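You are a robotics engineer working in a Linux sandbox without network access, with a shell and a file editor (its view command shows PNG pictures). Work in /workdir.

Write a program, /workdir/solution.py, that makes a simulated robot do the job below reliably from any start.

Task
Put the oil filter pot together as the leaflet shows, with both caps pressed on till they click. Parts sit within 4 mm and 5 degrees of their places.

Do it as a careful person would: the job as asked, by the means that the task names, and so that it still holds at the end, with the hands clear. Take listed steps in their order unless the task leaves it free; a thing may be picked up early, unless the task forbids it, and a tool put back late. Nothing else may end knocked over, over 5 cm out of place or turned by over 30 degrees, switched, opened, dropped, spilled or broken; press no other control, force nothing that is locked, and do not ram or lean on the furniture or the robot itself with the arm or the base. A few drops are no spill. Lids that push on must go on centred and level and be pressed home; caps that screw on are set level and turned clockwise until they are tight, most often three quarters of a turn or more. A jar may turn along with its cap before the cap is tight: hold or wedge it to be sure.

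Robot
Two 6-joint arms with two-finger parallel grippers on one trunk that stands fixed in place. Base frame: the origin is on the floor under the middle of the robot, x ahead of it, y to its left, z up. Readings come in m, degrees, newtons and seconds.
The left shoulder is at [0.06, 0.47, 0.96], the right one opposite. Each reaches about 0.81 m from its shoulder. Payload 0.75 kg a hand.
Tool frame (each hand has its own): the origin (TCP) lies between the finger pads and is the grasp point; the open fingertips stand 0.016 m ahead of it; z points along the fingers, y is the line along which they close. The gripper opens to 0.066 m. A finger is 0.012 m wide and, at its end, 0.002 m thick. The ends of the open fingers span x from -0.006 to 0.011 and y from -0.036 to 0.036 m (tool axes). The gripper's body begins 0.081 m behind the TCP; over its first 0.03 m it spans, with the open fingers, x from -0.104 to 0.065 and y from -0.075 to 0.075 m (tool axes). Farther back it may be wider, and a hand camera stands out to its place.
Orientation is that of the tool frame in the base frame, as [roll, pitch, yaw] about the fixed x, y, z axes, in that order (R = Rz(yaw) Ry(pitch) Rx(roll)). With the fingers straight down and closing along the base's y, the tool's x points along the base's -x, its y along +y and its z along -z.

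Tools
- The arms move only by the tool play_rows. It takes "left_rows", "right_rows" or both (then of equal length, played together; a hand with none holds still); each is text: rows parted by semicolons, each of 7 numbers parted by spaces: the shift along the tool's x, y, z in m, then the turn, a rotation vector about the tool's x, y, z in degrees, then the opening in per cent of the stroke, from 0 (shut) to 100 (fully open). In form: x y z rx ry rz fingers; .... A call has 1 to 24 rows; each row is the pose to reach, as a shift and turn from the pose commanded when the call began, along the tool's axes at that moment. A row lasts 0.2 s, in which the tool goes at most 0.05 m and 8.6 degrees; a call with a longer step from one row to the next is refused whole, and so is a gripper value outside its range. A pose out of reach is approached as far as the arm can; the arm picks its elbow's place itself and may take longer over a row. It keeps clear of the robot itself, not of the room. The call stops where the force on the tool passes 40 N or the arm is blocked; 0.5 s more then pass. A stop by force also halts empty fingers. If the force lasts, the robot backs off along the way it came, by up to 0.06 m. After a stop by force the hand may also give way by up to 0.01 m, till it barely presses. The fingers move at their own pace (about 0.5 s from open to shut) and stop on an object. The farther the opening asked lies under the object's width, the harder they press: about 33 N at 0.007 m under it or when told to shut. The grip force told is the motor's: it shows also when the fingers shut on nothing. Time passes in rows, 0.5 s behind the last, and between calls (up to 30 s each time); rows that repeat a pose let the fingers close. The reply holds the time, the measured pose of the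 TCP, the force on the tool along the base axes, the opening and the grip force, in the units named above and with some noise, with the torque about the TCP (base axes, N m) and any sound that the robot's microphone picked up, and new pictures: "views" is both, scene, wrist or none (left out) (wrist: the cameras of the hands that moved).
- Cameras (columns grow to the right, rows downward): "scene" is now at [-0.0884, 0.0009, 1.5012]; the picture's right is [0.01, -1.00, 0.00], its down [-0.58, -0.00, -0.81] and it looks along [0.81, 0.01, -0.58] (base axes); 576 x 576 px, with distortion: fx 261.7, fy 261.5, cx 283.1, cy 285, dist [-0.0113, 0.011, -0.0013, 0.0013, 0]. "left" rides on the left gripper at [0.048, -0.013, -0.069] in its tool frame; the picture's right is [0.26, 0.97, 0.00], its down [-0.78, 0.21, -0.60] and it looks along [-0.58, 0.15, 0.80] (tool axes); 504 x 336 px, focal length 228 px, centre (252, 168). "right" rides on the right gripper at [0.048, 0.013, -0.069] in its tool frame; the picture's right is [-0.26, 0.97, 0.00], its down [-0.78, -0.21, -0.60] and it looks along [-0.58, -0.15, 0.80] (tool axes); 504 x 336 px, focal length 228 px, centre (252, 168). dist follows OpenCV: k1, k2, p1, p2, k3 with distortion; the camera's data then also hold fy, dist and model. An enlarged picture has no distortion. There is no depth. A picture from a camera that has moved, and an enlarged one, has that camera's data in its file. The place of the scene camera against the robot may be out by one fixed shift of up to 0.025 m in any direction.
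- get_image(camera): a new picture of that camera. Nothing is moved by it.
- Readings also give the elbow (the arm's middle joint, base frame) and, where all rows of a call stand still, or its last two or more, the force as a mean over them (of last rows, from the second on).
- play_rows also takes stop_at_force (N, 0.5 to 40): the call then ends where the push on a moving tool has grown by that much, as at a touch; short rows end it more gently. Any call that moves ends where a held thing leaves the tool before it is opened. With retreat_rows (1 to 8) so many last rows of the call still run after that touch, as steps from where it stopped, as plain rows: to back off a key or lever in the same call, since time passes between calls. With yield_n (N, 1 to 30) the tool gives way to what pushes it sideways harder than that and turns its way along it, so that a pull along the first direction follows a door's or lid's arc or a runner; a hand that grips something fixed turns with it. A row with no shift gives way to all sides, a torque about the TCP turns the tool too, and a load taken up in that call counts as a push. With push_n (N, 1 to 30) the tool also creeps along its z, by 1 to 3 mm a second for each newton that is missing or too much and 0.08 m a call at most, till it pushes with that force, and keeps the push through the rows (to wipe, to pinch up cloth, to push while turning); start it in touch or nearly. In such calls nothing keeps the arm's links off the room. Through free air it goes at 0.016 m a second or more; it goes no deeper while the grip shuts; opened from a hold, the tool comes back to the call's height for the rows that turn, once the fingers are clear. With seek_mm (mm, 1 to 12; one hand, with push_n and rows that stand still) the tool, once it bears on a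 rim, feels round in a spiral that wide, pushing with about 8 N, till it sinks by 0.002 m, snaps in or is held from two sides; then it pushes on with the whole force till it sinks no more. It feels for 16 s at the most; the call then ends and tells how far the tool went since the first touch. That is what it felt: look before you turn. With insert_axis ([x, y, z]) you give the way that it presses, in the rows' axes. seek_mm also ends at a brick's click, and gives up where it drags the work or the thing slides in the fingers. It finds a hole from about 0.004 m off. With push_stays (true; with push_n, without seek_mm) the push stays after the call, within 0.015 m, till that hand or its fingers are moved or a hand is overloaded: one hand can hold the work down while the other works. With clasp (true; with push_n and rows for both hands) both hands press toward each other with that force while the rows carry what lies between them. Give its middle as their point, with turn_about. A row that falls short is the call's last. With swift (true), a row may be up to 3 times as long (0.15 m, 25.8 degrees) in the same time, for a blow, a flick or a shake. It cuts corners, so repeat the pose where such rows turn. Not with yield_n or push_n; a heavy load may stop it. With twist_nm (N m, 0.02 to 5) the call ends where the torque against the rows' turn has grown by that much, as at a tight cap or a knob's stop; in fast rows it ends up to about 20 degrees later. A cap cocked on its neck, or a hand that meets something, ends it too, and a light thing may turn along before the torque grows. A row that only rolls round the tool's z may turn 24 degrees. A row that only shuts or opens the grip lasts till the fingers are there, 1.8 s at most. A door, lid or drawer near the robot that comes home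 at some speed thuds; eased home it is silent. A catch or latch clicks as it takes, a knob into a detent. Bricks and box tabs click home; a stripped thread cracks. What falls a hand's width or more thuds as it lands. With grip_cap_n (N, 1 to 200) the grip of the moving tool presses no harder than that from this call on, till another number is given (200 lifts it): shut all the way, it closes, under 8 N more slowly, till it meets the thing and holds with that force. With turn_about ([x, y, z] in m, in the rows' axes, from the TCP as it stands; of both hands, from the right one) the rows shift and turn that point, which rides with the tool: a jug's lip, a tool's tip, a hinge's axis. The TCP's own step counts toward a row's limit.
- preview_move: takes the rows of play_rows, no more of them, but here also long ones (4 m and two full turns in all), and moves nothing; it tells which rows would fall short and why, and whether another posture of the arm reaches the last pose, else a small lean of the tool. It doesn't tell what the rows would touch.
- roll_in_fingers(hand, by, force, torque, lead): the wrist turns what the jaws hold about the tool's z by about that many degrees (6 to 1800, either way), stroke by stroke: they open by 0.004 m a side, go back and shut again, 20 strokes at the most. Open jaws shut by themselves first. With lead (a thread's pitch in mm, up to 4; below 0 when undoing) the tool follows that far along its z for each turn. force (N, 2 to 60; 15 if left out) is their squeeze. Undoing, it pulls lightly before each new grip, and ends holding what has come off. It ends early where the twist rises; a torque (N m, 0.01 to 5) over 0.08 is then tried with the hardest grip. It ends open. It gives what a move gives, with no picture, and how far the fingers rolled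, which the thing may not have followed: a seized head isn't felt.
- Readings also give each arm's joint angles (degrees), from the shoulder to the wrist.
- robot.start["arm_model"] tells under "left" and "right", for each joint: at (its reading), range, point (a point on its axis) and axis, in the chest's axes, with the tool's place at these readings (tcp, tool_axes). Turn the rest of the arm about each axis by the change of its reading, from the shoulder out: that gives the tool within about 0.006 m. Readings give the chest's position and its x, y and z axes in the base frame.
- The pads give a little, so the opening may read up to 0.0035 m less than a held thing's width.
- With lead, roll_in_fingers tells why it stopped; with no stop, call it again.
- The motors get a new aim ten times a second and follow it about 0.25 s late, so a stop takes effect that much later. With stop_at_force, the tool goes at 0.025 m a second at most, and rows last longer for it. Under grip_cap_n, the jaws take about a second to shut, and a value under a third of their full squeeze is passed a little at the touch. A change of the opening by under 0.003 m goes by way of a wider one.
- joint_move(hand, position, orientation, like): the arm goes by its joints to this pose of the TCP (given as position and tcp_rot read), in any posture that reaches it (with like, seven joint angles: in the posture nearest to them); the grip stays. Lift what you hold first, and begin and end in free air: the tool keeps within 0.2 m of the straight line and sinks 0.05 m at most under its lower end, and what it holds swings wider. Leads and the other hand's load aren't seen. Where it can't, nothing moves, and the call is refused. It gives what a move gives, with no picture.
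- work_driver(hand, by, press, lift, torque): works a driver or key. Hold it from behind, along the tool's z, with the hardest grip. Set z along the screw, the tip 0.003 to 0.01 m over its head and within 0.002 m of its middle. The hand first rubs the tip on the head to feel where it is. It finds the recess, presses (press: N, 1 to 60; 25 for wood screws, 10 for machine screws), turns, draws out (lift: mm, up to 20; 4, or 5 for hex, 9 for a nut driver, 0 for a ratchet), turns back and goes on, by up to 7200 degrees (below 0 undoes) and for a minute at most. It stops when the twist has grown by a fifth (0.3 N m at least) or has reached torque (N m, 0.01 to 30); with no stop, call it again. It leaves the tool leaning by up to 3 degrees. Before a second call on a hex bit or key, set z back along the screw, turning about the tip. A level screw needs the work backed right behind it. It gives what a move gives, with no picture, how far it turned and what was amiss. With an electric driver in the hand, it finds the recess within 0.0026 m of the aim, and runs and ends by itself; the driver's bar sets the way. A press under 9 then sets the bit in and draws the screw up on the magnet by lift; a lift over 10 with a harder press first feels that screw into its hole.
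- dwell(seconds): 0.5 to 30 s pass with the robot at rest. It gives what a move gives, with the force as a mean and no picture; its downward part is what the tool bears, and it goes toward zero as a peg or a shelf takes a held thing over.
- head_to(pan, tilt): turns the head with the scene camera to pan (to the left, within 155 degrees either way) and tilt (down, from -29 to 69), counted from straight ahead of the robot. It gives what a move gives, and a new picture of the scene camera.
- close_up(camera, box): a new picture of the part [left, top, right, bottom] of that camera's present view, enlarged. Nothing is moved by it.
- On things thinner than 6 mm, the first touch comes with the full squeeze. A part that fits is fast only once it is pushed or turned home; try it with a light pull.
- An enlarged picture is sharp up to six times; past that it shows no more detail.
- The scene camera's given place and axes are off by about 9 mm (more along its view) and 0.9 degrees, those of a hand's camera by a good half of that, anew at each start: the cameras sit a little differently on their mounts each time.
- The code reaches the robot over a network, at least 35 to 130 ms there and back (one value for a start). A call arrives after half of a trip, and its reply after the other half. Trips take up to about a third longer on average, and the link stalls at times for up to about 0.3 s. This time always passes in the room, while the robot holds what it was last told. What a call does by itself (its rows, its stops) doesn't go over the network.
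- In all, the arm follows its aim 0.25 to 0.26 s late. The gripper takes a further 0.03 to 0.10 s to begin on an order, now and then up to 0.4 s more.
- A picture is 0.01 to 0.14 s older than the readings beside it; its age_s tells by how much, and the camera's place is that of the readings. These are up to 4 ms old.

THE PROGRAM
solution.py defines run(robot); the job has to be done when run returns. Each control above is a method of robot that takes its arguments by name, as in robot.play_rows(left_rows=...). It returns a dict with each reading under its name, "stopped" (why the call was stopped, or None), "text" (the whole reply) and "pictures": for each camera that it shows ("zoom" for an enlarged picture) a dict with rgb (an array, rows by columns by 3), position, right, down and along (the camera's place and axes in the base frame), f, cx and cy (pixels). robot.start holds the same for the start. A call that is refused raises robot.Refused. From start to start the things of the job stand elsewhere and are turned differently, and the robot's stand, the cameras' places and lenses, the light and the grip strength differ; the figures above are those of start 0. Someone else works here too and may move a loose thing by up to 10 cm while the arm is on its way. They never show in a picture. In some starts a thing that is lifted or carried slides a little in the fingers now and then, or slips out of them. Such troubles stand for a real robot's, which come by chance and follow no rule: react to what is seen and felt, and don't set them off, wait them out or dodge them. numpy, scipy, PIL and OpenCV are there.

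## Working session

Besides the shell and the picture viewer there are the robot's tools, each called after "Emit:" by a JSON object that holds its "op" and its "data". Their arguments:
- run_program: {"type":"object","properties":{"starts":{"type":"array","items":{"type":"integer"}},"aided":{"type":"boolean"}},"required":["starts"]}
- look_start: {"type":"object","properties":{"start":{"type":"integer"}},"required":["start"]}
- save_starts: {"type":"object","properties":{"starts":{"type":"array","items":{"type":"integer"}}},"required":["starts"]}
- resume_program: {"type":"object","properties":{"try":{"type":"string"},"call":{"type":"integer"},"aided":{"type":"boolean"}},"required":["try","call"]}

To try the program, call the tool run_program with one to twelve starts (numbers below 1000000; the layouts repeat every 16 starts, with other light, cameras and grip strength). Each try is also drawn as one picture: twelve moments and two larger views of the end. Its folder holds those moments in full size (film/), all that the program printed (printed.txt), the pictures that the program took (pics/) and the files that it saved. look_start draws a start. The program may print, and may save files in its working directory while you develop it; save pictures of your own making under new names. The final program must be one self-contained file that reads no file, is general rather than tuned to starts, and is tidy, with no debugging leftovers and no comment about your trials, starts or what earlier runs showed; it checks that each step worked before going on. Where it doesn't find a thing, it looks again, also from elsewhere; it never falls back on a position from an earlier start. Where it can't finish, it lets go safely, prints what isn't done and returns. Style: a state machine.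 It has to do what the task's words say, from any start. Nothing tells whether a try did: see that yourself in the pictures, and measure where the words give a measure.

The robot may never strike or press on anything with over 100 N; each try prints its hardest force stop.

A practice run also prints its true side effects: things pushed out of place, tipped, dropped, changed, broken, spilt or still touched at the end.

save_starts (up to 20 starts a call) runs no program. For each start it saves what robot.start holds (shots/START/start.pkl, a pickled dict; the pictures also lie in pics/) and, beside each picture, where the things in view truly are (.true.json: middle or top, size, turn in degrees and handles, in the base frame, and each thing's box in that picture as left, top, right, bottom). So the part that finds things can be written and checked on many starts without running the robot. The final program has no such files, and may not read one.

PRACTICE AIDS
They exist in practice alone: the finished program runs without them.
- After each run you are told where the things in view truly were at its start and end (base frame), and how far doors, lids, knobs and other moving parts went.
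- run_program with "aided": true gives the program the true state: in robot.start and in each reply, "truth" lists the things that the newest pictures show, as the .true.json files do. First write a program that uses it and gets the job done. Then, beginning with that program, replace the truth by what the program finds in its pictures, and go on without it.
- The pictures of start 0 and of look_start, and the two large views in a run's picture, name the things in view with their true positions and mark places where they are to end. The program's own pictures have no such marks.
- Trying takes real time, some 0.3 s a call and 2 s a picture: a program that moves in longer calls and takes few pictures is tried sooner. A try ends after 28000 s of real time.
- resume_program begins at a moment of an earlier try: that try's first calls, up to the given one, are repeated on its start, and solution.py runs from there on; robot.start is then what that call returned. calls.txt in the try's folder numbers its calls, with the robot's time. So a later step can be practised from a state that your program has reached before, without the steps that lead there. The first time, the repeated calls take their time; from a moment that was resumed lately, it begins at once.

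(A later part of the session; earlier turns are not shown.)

View /tmp/a.png

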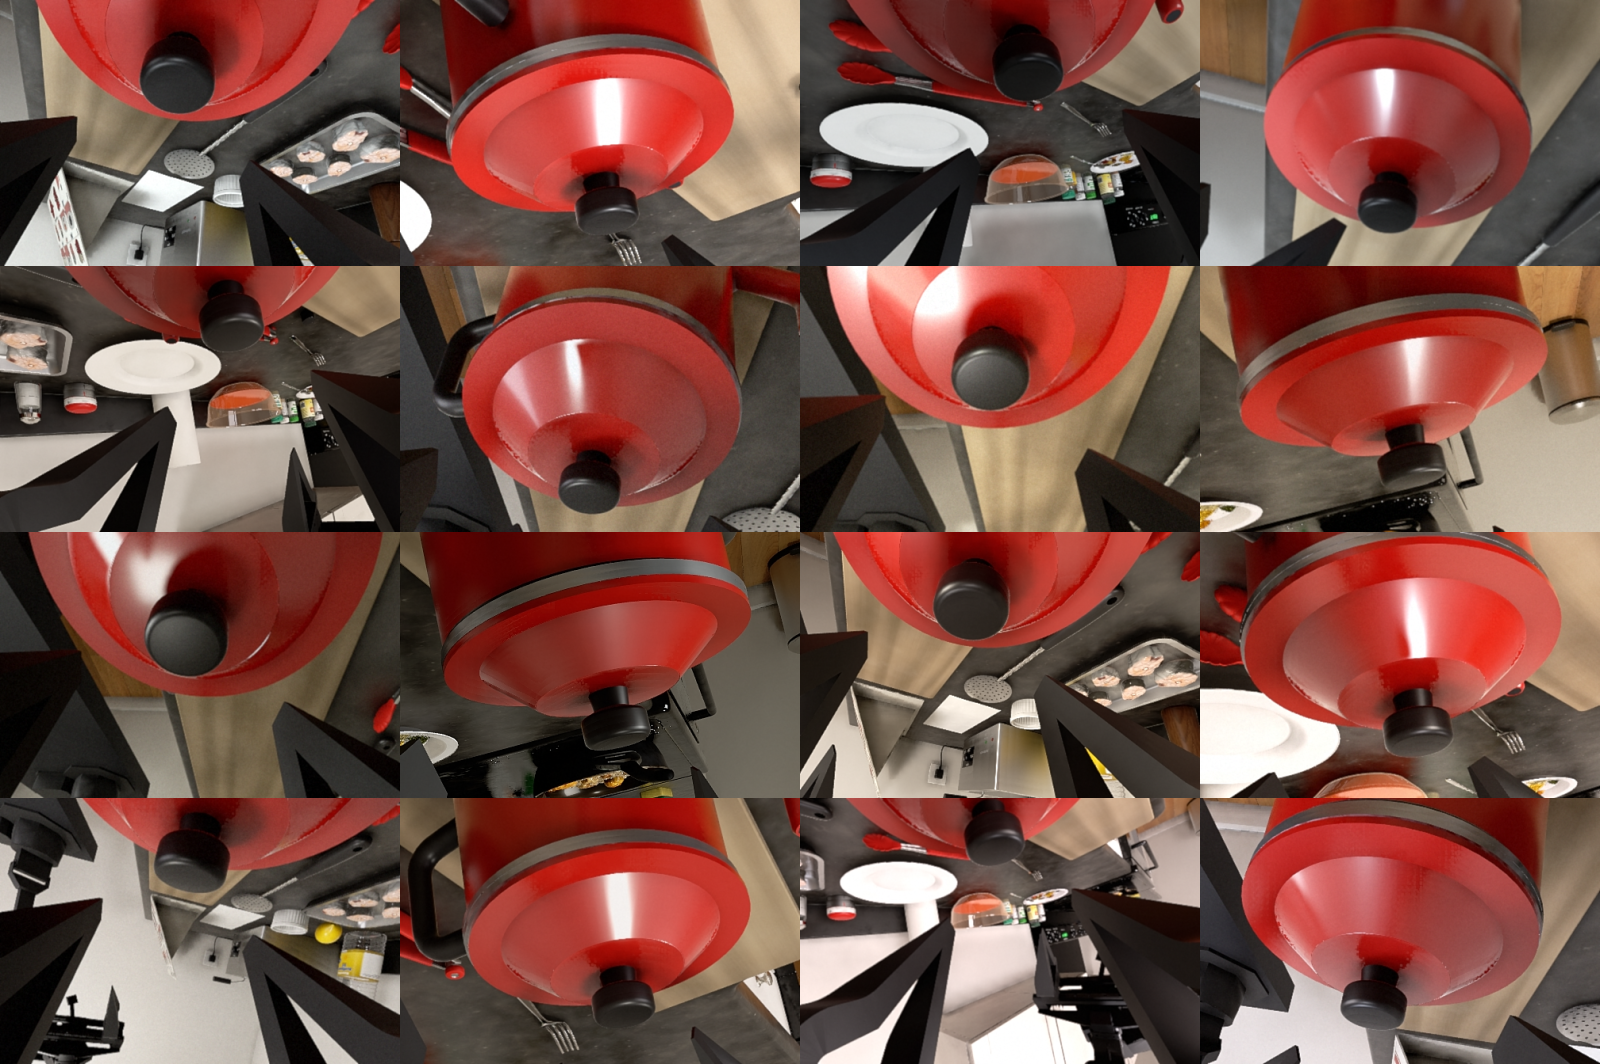

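```bash
cd /workdir && wc -l src/*.py && cat src/80_job.py
```

```text
   140 src/10_geometry.py
   209 src/20_shapes.py
    40 src/25_leaflet.py
   209 src/30_vision.py
   209 src/40_arm.py
    60 src/45_hand.py
   204 src/50_finding.py
   302 src/55_scene.py
   127 src/60_routes.py
   366 src/70_plans.py
   580 src/80_job.py
  2446 total


# ---------------------------------------------------------------- the job

# Tool poses as x, y, z, azimuth and lean: where each hand waits, and from where it first looks over the board.
PARKED = {'left': (0.34, 0.50, 1.30, -15, 65), 'right': (0.30, -0.36, 1.32, 20, 65)}
SURVEY = {'left': [(0.34, 0.30, 1.18, -90, 30), (0.48, 0.31, 1.15, -80, 10), (0.42, 0.42, 1.17, -90, 0),
                   (0.39, 0.37, 1.16, 50, -10), (0.47, 0.38, 1.19, 100, -20)],
          'right': [(0.28, -0.23, 1.18, 20, 15), (0.32, -0.23, 1.2, 0, 15), (0.32, -0.15, 1.14, 70, 0),
                    (0.41, -0.17, 1.14, 80, 15)]}
# How often a state may be entered for one part.
PATIENCE = 24


class State(Enum):
    CALIBRATE = auto()
    SURVEY = auto()
    CHOOSE = auto()
    SEARCH = auto()
    APPROACH = auto()
    GRASP = auto()
    SLIDE_POT = auto()
    SET_DOWN = auto()
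    CARRY = auto()
    ALIGN = auto()
    INSERT = auto()
    PRESS = auto()
    RELEASE = auto()
    INSPECT = auto()
    RECOVER = auto()
    GIVE_UP = auto()
    WITHDRAW = auto()
    DONE = auto()


def stance(x, y, z, azimuth, lean):
    return frame((x, y, z), tool_rotation(azimuth, lean))


def rim_points(name, pose, rims=None):
    """Points just outside a part's rims."""
    return apply(pose, np.vstack([circle(*rim + 0.002, 12) for rim in SHAPES[name].rims[:rims]]))


class Job:
    """The state machine. Each state is a method of that name, which gives the next state.

    plan is the carry at hand, host the pose of its seat as the working hand sees it, and watching the hands that look on.
    depth is how far into its seat the part was let go, fallen the last part that has got away from a hand, and refuted
    lists the places where a part was looked for in vain.
    """

    def __init__(self, robot):
        self.link = Link(robot)
        self.hands = [Hand(self.link, side) for side in ('left', 'right')]
        self.scene = Scene(self.hands)
        self.plan = self.host = self.depth = self.fallen = self.pot_goal = self.trouble = None
        self.watching, self.seat_sighting, self.refuted, self.counts = [], [], [], Counter()

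    def step(self, state):
        try:
            if self.count(state) > PATIENCE:
                raise Trouble(f'the step {state.name} did not work in {PATIENCE} tries')
            return getattr(self, state.name.lower())()
        except Dropped:
            return State.WITHDRAW if self.trouble else State.RECOVER
        except Trouble as trouble:
            print(f'Trouble: {trouble}.')
            self.trouble = trouble
            return {State.GIVE_UP: State.WITHDRAW, State.WITHDRAW: State.DONE}.get(state, State.GIVE_UP)

    def count(self, event):
        """Count an event, and tell how often it has happened since the last part was fitted."""
        self.counts[event, len(self.scene.fitted)] += 1
        return self.counts[event, len(self.scene.fitted)]

    # -- moving and looking

    def go(self, hand, goal):
        """Bring a hand to a pose by a free way, and check that it got there."""
        gap, load = (hand.gap, self.plan) if hand.holding else (hand.opening, None)
        for _ in range(3):
            corners, spare = route(self.scene, hand, [hand.pose, goal], gap, self.obstacles(hand), load)
            note('go', hand.side, corners and len(corners), round(spare * 1000) if corners else None)
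            if spare < -0.04:
                break
            stopped = hand.swing(corners)
            if separation(hand.pose, goal)[0] < 0.02:
                return
            note('short', stopped, self.link.readings['text'][-300:])
            if stopped:
                hand.slide(raised(hand.pose, 0.05))
        raise Trouble(f'the {hand.side} hand finds no free way')

    def obstacles(self, hand):
        scene, plan = self.scene, self.plan
        if self.link.holds:
            scene.put(plan.name, plan.part)
        return scene.others(plan.name if hand.holding else None) + scene.partner(hand).bodies

    def make_room(self, hand, goal, *beyond):
        """Park the other hand if it is near this one's way to a pose, or near the poses beyond."""
        scene, partner, load = self.scene, self.scene.partner(hand), self.plan if hand.holding else None
        if not partner.holding and separation(partner.pose, stance(*PARKED[partner.side]))[0] > 0.05:
            way = [raised(blend(hand.pose, goal, share), rise) for share in (0.1, 0.3, 0.5, 0.75) for rise in (0, 0.1)]
            way += [goal, *beyond]
            rooms = [clearance(scene, hand, way, STROKE, bodies, load) for bodies in (partner.bodies, [])]
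            if (rooms[0] < np.minimum(rooms[1], 0.015)).any():
                self.go(partner, stance(*PARKED[partner.side]))

    def travel(self, hand, goal, *beyond):
        self.make_room(hand, goal, *beyond)
        self.go(hand, goal)

    def face(self, hand, points, handy, taken=()):
        """Bring a free hand to where it sees these points well."""
        self.obstacles(hand)
        tool = viewpoint(self.scene, hand, points, np.ones(len(points)), handy, taken)[1]
        note('face', hand.side, tool is not None)
        hand.opening = STROKE
        if tool is not None and separation(tool, hand.pose)[0] > 0.002:
            self.travel(hand, tool)

    def look(self, hand, points=None):
        view = hand.look(points)
        view.bystanders = self.scene.partner(hand).bodies
        return view

    def look_closely(self, hand, name, pose):
        """The pose of a part that is expected at about this one, from an enlarged picture; None if it isn't there."""
        shape = SHAPES[name]
        view = self.look(hand, np.vstack([apply(pose, circle(shape.radius + 0.018, z, 12)) for z in (0, shape.height)]))
        found = self.scene.pinpoint(view, name, pose)
        note('closely', hand.side, name, found is not None and ((pose_vector(found) - pose_vector(pose)) * [1e3, 1e3, 1e3, 1, 1]).round(1))
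        sketch(view, name, Fit(pose if found is None else found), [])
        return found

    def check_spout(self, hand, view):
        """See how the pot is turned, from this view and from one that shows what it hides."""
        scene = self.scene
        around = apply(scene.poses['pot'], circle(SPOUT_OUT * MM, 0.09, 36))
        hidden = around[~unhidden(view, around, scene.before(view))]
        self.face(hand, np.vstack([around, hidden, hidden]), raised(hand.pose, 0.03))
        scene.find_spout([view, self.look(hand)], 0.05)

    # -- the part and its seat

    @property
    def seat(self):
        return SEATS[self.plan.name]

    def on_axis(self, height):
        """The point on the seat's axis at a height in mm above the pot's foot."""
        return apply(self.host, UP * (height - home_height(self.seat.host)) * MM)

    def height_of(self, part):
        return apply(inverse(self.host), part[:3, 3])[2] / MM + home_height(self.seat.host)

    def offset_of(self, part):
        """The shift that brings a part's foot onto the seat's axis."""
        return self.on_axis(self.height_of(part)) - part[:3, 3]

    def misfit_of(self, part):
        """How far a part is off the seat's axis, in mm and in degrees."""
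        return np.linalg.norm(self.offset_of(part)) / MM, angle_between(part[:3, 2], self.host[:3, 2])

    def is_home(self, part):
        """Whether a part that is seen at this pose sits in its place. One that hangs on an edge stands higher there."""
        (off, tilt), ledge = self.misfit_of(part), min(self.seat.entry - self.seat.home, 14)
        return off < 8 and -7 < self.height_of(part) - self.seat.home < 0.75 * ledge \
            and np.radians(tilt) * SHAPES[self.plan.name].radius < 0.35 * ledge * MM

    def rise_from(self, part):
        """How far a part must rise to be well over its seat; nothing if it is down at the board."""
        above = part[2, 3] - BOARD_Z
        return max((self.seat.entry + HEADROOM) * MM - above, 0.025) if above > 0.03 else 0

    def over_seat(self, height):
        """The tool's pose that holds the part level on its seat's axis at this height."""
        part = self.plan.part
        return self.plan.tool_for(frame(self.on_axis(height), turn_onto(part[:3, 2], self.host[:3, 2]) @ part[:3, :3]))

    def measure(self, part, error):
        """See where a part and its seat are. Gives the part's pose, or None, and whether the seat was seen.

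        A hand that only looks on stands still, so what it saw of the seat holds when the part comes to hide that.
        """
        plan, scene = self.plan, self.scene
        names, expected, sightings = (plan.name, self.seat.host), [part, self.host], []
        for hand in self.watching:
            foreign, poses = hand is not plan.hand, [part, self.host]
            view = self.look(hand, np.vstack([rim_points(*pair) for pair in zip(names, poses)]))
            for index, name in enumerate(names):
                others = scene.before(view, *names, 'pot') + [(SHAPES[names[1 - index]], poses[1 - index])]
                others += [(BODIES['pot'], scene.poses['pot'])] * ('pot' not in names)
                fit = refine(view, BODIES[name], poses[index], error + 0.005 * foreign, (5, 1.5)[index], others)
                if index == 0 and fit.support < 0.6 and plan.hand.holding:
                    swivelled = [refine(view, BODIES[name], pose, 0.012, 6, others) for pose in plan.swivels()]
                    better = [other for other in swivelled if other.credible and other.support > fit.support + 0.12]
                    fit = max(better, key=lambda fit: fit.support, default=fit)
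                note('  ', hand.side, name, 'sup %.2f %.2f seen %.2f' % (fit.support, fit.least, fit.seen), ((pose_vector(fit.pose) - pose_vector(expected[index])) * [1e3, 1e3, 1e3, 1, 1]).round(1))
                sketch(view, name, fit, others)
                if not fit.credible:
                    continue
                sighting = index, SHAPES[name].radius, view.eye, fit, foreign
                if foreign and index:
                    if fit.score > 0.35 or not self.seat_sighting:
                        self.seat_sighting = [sighting]
                    continue
                sightings.append(sighting)
                if foreign:
                    poses = [fit.pose, shifted(self.host, (fit.pose - part)[:3, 3])]
                elif not index:
                    part = poses[0] = fit.pose
        sightings += self.seat_sighting
        seen = [index for index, *_ in sightings]
        part, self.host = combine(expected, [[0.01] * 3 + [10, 10], [error] * 3 + [0.7, 0.7]], sightings)
        note('measured', seen, (self.offset_of(part) * 1000).round(1), round(self.height_of(part), 1), round(self.misfit_of(part)[1], 1))
        return part if 0 in seen else None, 1 in seen

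    def call_observer(self):
        """Bring the other hand to where it sees the part and its seat."""
        plan, observer = self.plan, self.scene.partner(self.plan.hand)
        worker = hand_shape(round(HANDLING[plan.name].opening))
        taken = [(worker, plan.tool_for(plan.goal)), (worker, raised(plan.hand.pose, 0.02)),
                 (SHAPES[plan.name], frame(self.on_axis(self.seat.entry + HEADROOM)))]
        self.face(observer, np.vstack([rim_points(plan.name, plan.part, 2), rim_points(self.seat.host, self.host, 2),
                                       rim_points(self.seat.host, self.host, 1)]), observer.pose, taken)
        self.watching, self.seat_sighting = [plan.hand, observer], []

    def centre(self, within):
        """Nudge the held part to within some mm of its seat's axis."""
        plan = self.plan
        for _ in range(6):
            if self.misfit_of(plan.part)[0] < within:
                break
            plan.hand.nudge(plan.part[:3, 3], 0.8 * self.offset_of(plan.part))
            note('nudged', (self.offset_of(plan.part) * 1000).round(1), round(self.height_of(plan.part), 1))

    def lose(self, name):
        self.scene.lost.add(name)
        return State.CHOOSE

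    # -- the states

    def calibrate(self):
        """Find how each camera sits on its hand."""
        for hand in self.hands:
            for swerve in (0, -25, 25):
                x, y, z, azimuth, lean = PARKED[hand.side]
                hand.swing([hand.joints_for(stance(x, y, z, azimuth + swerve, lean - abs(swerve)))])
                if hand.find_fingers(hand.look(), False) and hand.find_fingers(hand.close_up([102, 30, 402, 230]), True):
                    break
            else:
                raise Trouble(f"the {hand.side} camera doesn't show the fingers")
        return State.SURVEY

    def survey(self):
        """Look over the board, calibrate the arms, and find the parts."""
        scene, views = self.scene, self.scene.surveyed
        for shift in ((0, 0, 0), (0.03, -0.05, 0.01), (-0.03, 0.05, 0.03)):
            for hand in self.hands:
                for spot in SURVEY[hand.side]:
                    hand.swing([lifted(hand, shifted(stance(*spot), shift), 0)])
                    views.append(hand.look())
            scene.find_large(views)
            if all(name in scene.poses for name in LARGE):
                break
        if 'pot' not in scene.poses:
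            raise Trouble("the pot isn't to be seen")
        scene.find_spout(views)
        scene.find_board(views)
        scene.learn_colours(views)
        for name in SMALL:
            scene.find_small(views, name)
        scene.lost.update(name for name in SEATS if name not in scene.poses)
        note({name: (pose[:3, 3] * 1000).round().tolist() for name, pose in scene.poses.items()}, scene.lost)
        return State.CHOOSE

    def choose(self):
        """Decide what to carry next, and where to."""
        scene = self.scene
        if scene.lost:
            return State.SEARCH
        if not scene.pending:
            return State.WITHDRAW
        name, plan = scene.pending[0], None
        if self.link.holds:
            plan = plan_held(scene, self.plan) or plan_set_aside(scene, self.plan)
        elif not scene.fitted and self.counts['pot moved', 0] < 6:
            plan, self.pot_goal = plan_ahead(scene, self.pot_goal)
        plan = plan or plan_part(scene, name, 5 if self.count('planned') < 4 else AWKWARD, True)
        if not plan:
            raise Trouble(f'there is no way to bring the {name} to its place')
        self.plan = plan
        note('PLAN', plan.name, plan.hand.side, plan.final, round(plan.cost, 1), 'lean', round(180 - tilt_of(plan.in_hand)), (plan.goal[:3, 3] * 1000).round())
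        if self.link.holds:
            return State.CARRY if plan.final else State.SET_DOWN
        return State.APPROACH

    def search(self):
        """Look for a lost part, first near where it was and then everywhere, till a close look confirms it."""
        scene = self.scene
        name = next(name for name in SHAPES if name in scene.lost)
        shown = scene.crown if name == 'pot' else name
        spots, landings = next(scene.resting_places(shown, 0.03))[1], []
        if name == self.fallen != 'pot':
            spots, landings = scene.relief(name, work_area(0.03, [0])), list(scene.landing_places(name))
        spots = spots + UP * (SHAPES[shown].height + 0.004)
        chances, eyes = scene.chances(name, spots), []
        doubted = [pose for other, pose in self.refuted if other == name] * 2
        for _ in range(6 if self.link.holds else 20):
            apart = np.linalg.norm(spots[:, None] - spots, axis=2)
            near = apart[((apart < 0.1) @ chances).argmax()] < 0.16
            choices = [(*viewpoint(scene, hand, spots[near], chances[near], hand.pose, used=eyes), hand)
                       for hand in self.hands if not hand.holding]
            _, tool, seen, hand = max(choices, key=lambda choice: choice[0])
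            chances[near] *= 0.7
            if tool is None:
                continue
            chances[np.flatnonzero(near)[seen]] *= 0.2
            note('search', name, hand.side, round(_, 2), seen.mean().round(2), np.average(spots[near], 0).round(2))
            hand.opening = STROKE
            if separation(tool, hand.pose)[0] > 0.002:
                self.travel(hand, tool)
            view = self.look(hand)
            eyes.append(view.eye)
            fits = [fit for fit in scene.recognise(view, shown, doubt=0.1, landings=landings)
                    if sum(level_distance(fit.pose, pose) < 0.012 for pose in doubted) < 2]
            for fit in fits[:2]:
                doubted.append(fit.pose)
                found = self.look_closely(hand, shown, fit.pose)
                if found is not None:
                    scene.put(name, found @ frame(-UP * home_height(shown) * MM) if name == 'pot' else found)
                    if name == 'pot':
                        self.check_spout(hand, view)
                    return State.CHOOSE
        if self.refuted:
            self.refuted.clear()
            return State.SEARCH
        if not self.link.holds:
            raise Trouble(f"the {name} isn't to be found")
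        self.plan = plan_set_aside(scene, self.plan)
        return State.SET_DOWN

    def approach(self):
        """Bring the open hand over the part, and check that the part lies as was thought."""
        plan, scene = self.plan, self.scene
        hand, name = plan.hand, plan.name
        hand.opening = STROKE
        self.travel(hand, backed_off(plan.tool_for(plan.start), name), plan.tool_for(plan.start))
        found = self.look_closely(hand, name, plan.start)
        if found is None:
            scene.lost.add(name)
            self.face(hand, rim_points(name, plan.start, 1), raised(hand.pose, 0.08))
            found = self.look_closely(hand, name, plan.start)
        if found is None:
            self.refuted.append((name, plan.start))
            return State.SEARCH
        scene.put(name, found)
        distance, angle = separation(found, plan.start)
        if distance > 0.008 or angle > 6:
            return State.CHOOSE
        plan.start, pick = found, plan.tool_for(found)
        if separation(hand.pose, backed_off(pick, name))[0] > 0.02:
            self.travel(hand, backed_off(pick, name), pick)
        return State.GRASP

    def grasp(self):
        """Go down round the part, grip it, and lift it."""
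        plan = self.plan
        hand, name, handling, pick = plan.hand, plan.name, HANDLING[plan.name], plan.tool_for(plan.start)
        hand.opening = handling.opening * MM
        hand.settle(backed_off(pick, name, 0.8), 2 * MM, 3)
        hand.slide(backed_off(pick, name, 0.5))
        stopped = hand.slide(raised(pick, 0.003), 0.025, stop_at_force=12)
        if not stopped or separation(hand.pose, pick)[0] < 0.008:
            hand.settle(pick, 1.2 * MM, 3)
            hand.grip(handling.width * MM)
        note('down', bool(stopped), ((hand.pose - pick)[:3, 3] * 1000).round(1), hand.gap, hand.holding)
        if not hand.holding:
            hand.open(handling.opening * MM)
            hand.slide(backed_off(pick, name))
            self.refuted += [(name, plan.start)] * (self.count('missed') % 3 == 0)
            return self.lose(name)
        centred = plan.in_hand[1, 3]
        plan.in_hand = inverse(hand.pose) @ plan.start
        plan.in_hand[1, 3] = centred
        if name == 'pot':
            return State.SLIDE_POT
        rise = self.rise_from(plan.start)
        low, high = raised(hand.pose, 8 * MM), raised(hand.pose, rise or 0.025)
        rooms = clearance(self.scene, hand, [low, high], hand.gap, self.scene.sure_others(name), plan)
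        note('lift', (rooms * 1000).round())
        hand.slide(low if not rise and rooms[1] < min(rooms[0], 0.003) else high)
        return State.CARRY if plan.final else State.SET_DOWN

    def slide_pot(self):
        """Slide the pot along the board, which goes on bearing some of its weight, and then see where it stands."""
        plan = self.plan
        hand, goal = plan.hand, plan.tool_for(plan.goal)
        self.count('pot moved')
        self.make_room(hand, goal)
        stopped = hand.slide(raised(goal, 0.012), 0.05)
        note('slid', stopped, ((hand.pose - goal)[:3, 3] * 1000).round(1), hand.gap)
        hand.slide(shifted(hand.pose, (goal - hand.pose)[:3, 3] * [not stopped, not stopped, 1] - UP * 0.008), 0.03)
        note('slid', ((hand.pose - goal)[:3, 3] * 1000).round(1), hand.gap)
        self.scene.put('pot', shifted(plan.goal, (plan.part - plan.goal)[:3, 3] * [1, 1, 0]))
        hand.open(HANDLING['pot'].opening * MM)
        hand.slide(backed_off(hand.pose, 'pot'))
        return self.lose('pot')

    def set_down(self):
        """Put the part down on the board."""
        plan = self.plan
        hand, down = plan.hand, plan.tool_for(plan.goal)
        self.travel(hand, raised(down, 0.025), down)
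        hand.slide(raised(down, 0.012))
        hand.slide(raised(down, -0.004), 0.025, stop_at_force=7)
        note('set down', bool(self.link.readings['stopped']), ((hand.pose - down)[:3, 3] * 1000).round(1), hand.gap)
        self.scene.put(plan.name, shifted(plan.goal, (plan.part - plan.goal)[:3, 3] * [1, 1, 0]))
        hand.open(HANDLING[plan.name].opening * MM)
        hand.slide(backed_off(hand.pose, plan.name))
        return State.CHOOSE

    def carry(self):
        """Bring the part over its seat. The other hand looks on where the part hides its seat or has little play."""
        plan, pot = self.plan, self.scene.poses['pot']
        self.host = seat_pose(pot, plan.name, home_height(self.seat.host))
        self.watching, self.seat_sighting, self.link.sounds = [plan.hand], [], []
        self.travel(plan.hand, waiting_pose(self.scene, plan), plan.tool_for(plan.goal))
        if plan.name in LARGE or self.seat.play < 3:
            self.call_observer()
        return State.ALIGN

    def align(self):
        """Measure how the part lies in the hand and over its seat, and correct till it is level and centred just above."""
        plan, seat, hand = self.plan, self.seat, self.plan.hand
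        for turn_ in range(6):
            part, host_seen = self.measure(plan.part, 0.004 if turn_ else 0.009)
            if part is None or not (host_seen or turn_):
                return self.unseen(part)
            slid = separation(part, plan.part)
            plan.in_hand = inverse(hand.pose) @ part
            if slid[0] > 0.008 or slid[1] > 8:
                return State.CHOOSE
            (off, tilt), above = self.misfit_of(part), self.height_of(part) - seat.entry
            if above < 11 and off < seat.play * (0.4 + 0.1 * turn_) and tilt < 2.5 + turn_ / 2:
                return State.INSERT
            if above > 10 or off > 5 or tilt > 2.5:
                for height in (13, 6):
                    hand.slide(self.over_seat(seat.entry + height))
            self.centre(0.3 * seat.play)
        hand.slide(self.over_seat(seat.entry + HEADROOM))
        return State.ALIGN

    def unseen(self, part):
        """What to do when the held part, or else its seat, didn't show."""
        plan = self.plan
        if len(self.watching) == 1:
            self.call_observer()
            return State.ALIGN
        if part is not None:
            return self.lose('pot')
        self.plan = plan_relay(self.scene, self.scene, plan.name, [plan.hold]) or plan_set_aside(self.scene, plan)
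        return State.SET_DOWN

    def insert(self):
        """Lower the part onto its seat, and feel that it goes on.

        The joints' friction can set off a stop on force, so a stop only counts where the part sinks no further at its entry.
        """
        plan, seat, hand = self.plan, self.seat, self.plan.hand
        depth = self.height_of(plan.goal) if seat.release else seat.home + (-3 if plan.name in CAPS else 1)
        for force in (7, 7, 9, 11, 13):
            before, way = self.height_of(plan.part), self.on_axis(depth) - plan.part[:3, 3]
            entered = before < seat.entry - 8
            hand.slide(shifted(hand.pose, way * UP if entered else way), 0.02, stop_at_force=force if entered else 7)
            note('inserted', bool(self.link.readings['stopped']), round(self.height_of(plan.part), 1), round(depth, 1), self.link.readings[hand.side + '_ft_force'], (self.offset_of(plan.part) * 1000).round(1), self.link.clicked)
            if not max(depth, seat.home) + 3.5 < self.height_of(plan.part) < max(before - 1.5, seat.entry - 12):
                break
        if self.height_of(plan.part) > max(seat.entry - 3.5, depth + 4):
            hand.slide(raised(hand.pose, (seat.entry + 12 - self.height_of(plan.part)) * MM))
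            return State.ALIGN if self.count('blocked') % 2 else State.CARRY
        if plan.name in ('strainer', 'lid'):
            self.centre(0.5)
        return State.PRESS if plan.name in CAPS else State.RELEASE

    def press(self):
        """Press a cap, harder and harder, till it clicks."""
        plan, seat, hand = self.plan, self.seat, self.plan.hand
        for force in (9, 12, 15, 18, 22):
            if self.link.clicked or self.height_of(plan.part) < seat.home - 4:
                break
            hand.push(-UP, force, 1.6)
            note('push', force, round(self.height_of(plan.part), 1), self.link.readings[hand.side + '_ft_force'], (self.offset_of(plan.part) * 1000).round(1), self.link.clicked)
        hand.push(-UP, 2, 1.6)
        note('eased', round(self.height_of(plan.part), 1), self.link.readings[hand.side + '_ft_force'], self.link.clicked)
        if self.link.clicked:
            return State.RELEASE
        hand.slide(raised(hand.pose, (seat.entry + HEADROOM - self.height_of(plan.part)) * MM))
        return State.ALIGN

    def release(self):
        """Let go, and rise clear of the part."""
        plan, hand = self.plan, self.plan.hand
        self.depth = self.seat.entry - self.height_of(plan.part)
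        hand.open(HANDLING[plan.name].opening * MM)
        hand.slide(raised(hand.pose, max(self.depth + HEADROOM + 10, 0) * MM))
        return State.INSPECT

    def inspect(self):
        """Check that the part sits in its place. One that lies amiss in two views is picked up again.

        A cap must have clicked. A ring that wasn't led onto the post, or whose outline doesn't show, must show its colour.
        """
        plan, seat, scene = self.plan, self.seat, self.scene
        home = frame(self.on_axis(seat.home), self.host[:3, :3])
        scene.put(plan.name, home)
        plan.hand.open()
        part, _ = self.measure(home, 0.005)
        if part is None or not self.is_home(part):
            self.watching, self.seat_sighting = [plan.hand], []
            self.face(plan.hand, rim_points(plan.name, home, 1), raised(plan.hand.pose, 0.05))
            again, _ = self.measure(home, 0.009)
            part = part if again is None and plan.name in LARGE else again
        if part is not None:
            scene.put(plan.name, part)
        sits = plan.name in SMALL if part is None else self.is_home(part)
        if plan.name in CAPS:
            sits = sits and self.link.clicked
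        elif plan.name in RINGS and (part is None or self.depth < 3):
            sits = sits and scene.looks_like(self.look(plan.hand), plan.name, home)
        note('SITS', plan.name, sits, self.link.clicked)
        if not sits:
            self.fallen = plan.name
            return self.lose(plan.name) if part is None else State.CHOOSE
        if seat.host != 'spout':
            scene.put('pot', shifted(scene.poses['pot'], (self.on_axis(0) - scene.place('pot')) * [1, 1, 0]))
        scene.fit(plan.name)
        return State.CHOOSE

    def recover(self):
        """After a part has slipped out: see whether a ring fell onto the post, else look below where the part was lost."""
        plan, scene = self.plan, self.scene
        hand, part, self.fallen = plan.hand, plan.part, plan.name
        note('DROPPED', plan.name, (part[:3, 3] * 1000).round(), self.link.readings['stopped'], self.link.sounds[-3:])
        if plan.name in RINGS and plan.final and level_distance(part, plan.goal) < 0.015:
            return State.RELEASE
        hand.open(HANDLING[plan.name].opening * MM)
        hand.slide(raised(hand.pose, self.rise_from(part) or 0.03))
        below = scene.relief(plan.name, apply(part, SHAPES[plan.name].skin))[:, 2].max()
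        scene.put(plan.name, frame((*part[:2, 3], max(min(part[2, 3], below), BOARD_Z))))
        return self.lose(plan.name)

    def give_up(self):
        """Put down what a hand still holds."""
        if self.link.holds and self.plan.name == 'pot':
            self.plan.hand.open(HANDLING['pot'].opening * MM)
        elif self.link.holds:
            self.plan = plan_set_aside(self.scene, self.plan)
            self.set_down()
        return State.WITHDRAW

    def withdraw(self):
        """Take the hands clear, and tell what isn't done."""
        if self.scene.pending:
            print('Not done:', ', '.join(self.scene.pending) + ' not in place.')
        else:
            print('Done: all parts are in place, and both caps have clicked.')
        for hand in self.hands if self.scene.board is not None else ():
            if not hand.holding:
                self.go(hand, stance(*PARKED[hand.side]))
        return State.DONE


def run(robot):
    job, state = Job(robot), State.CALIBRATE
    while state is not State.DONE:
        state = job.step(state)
```

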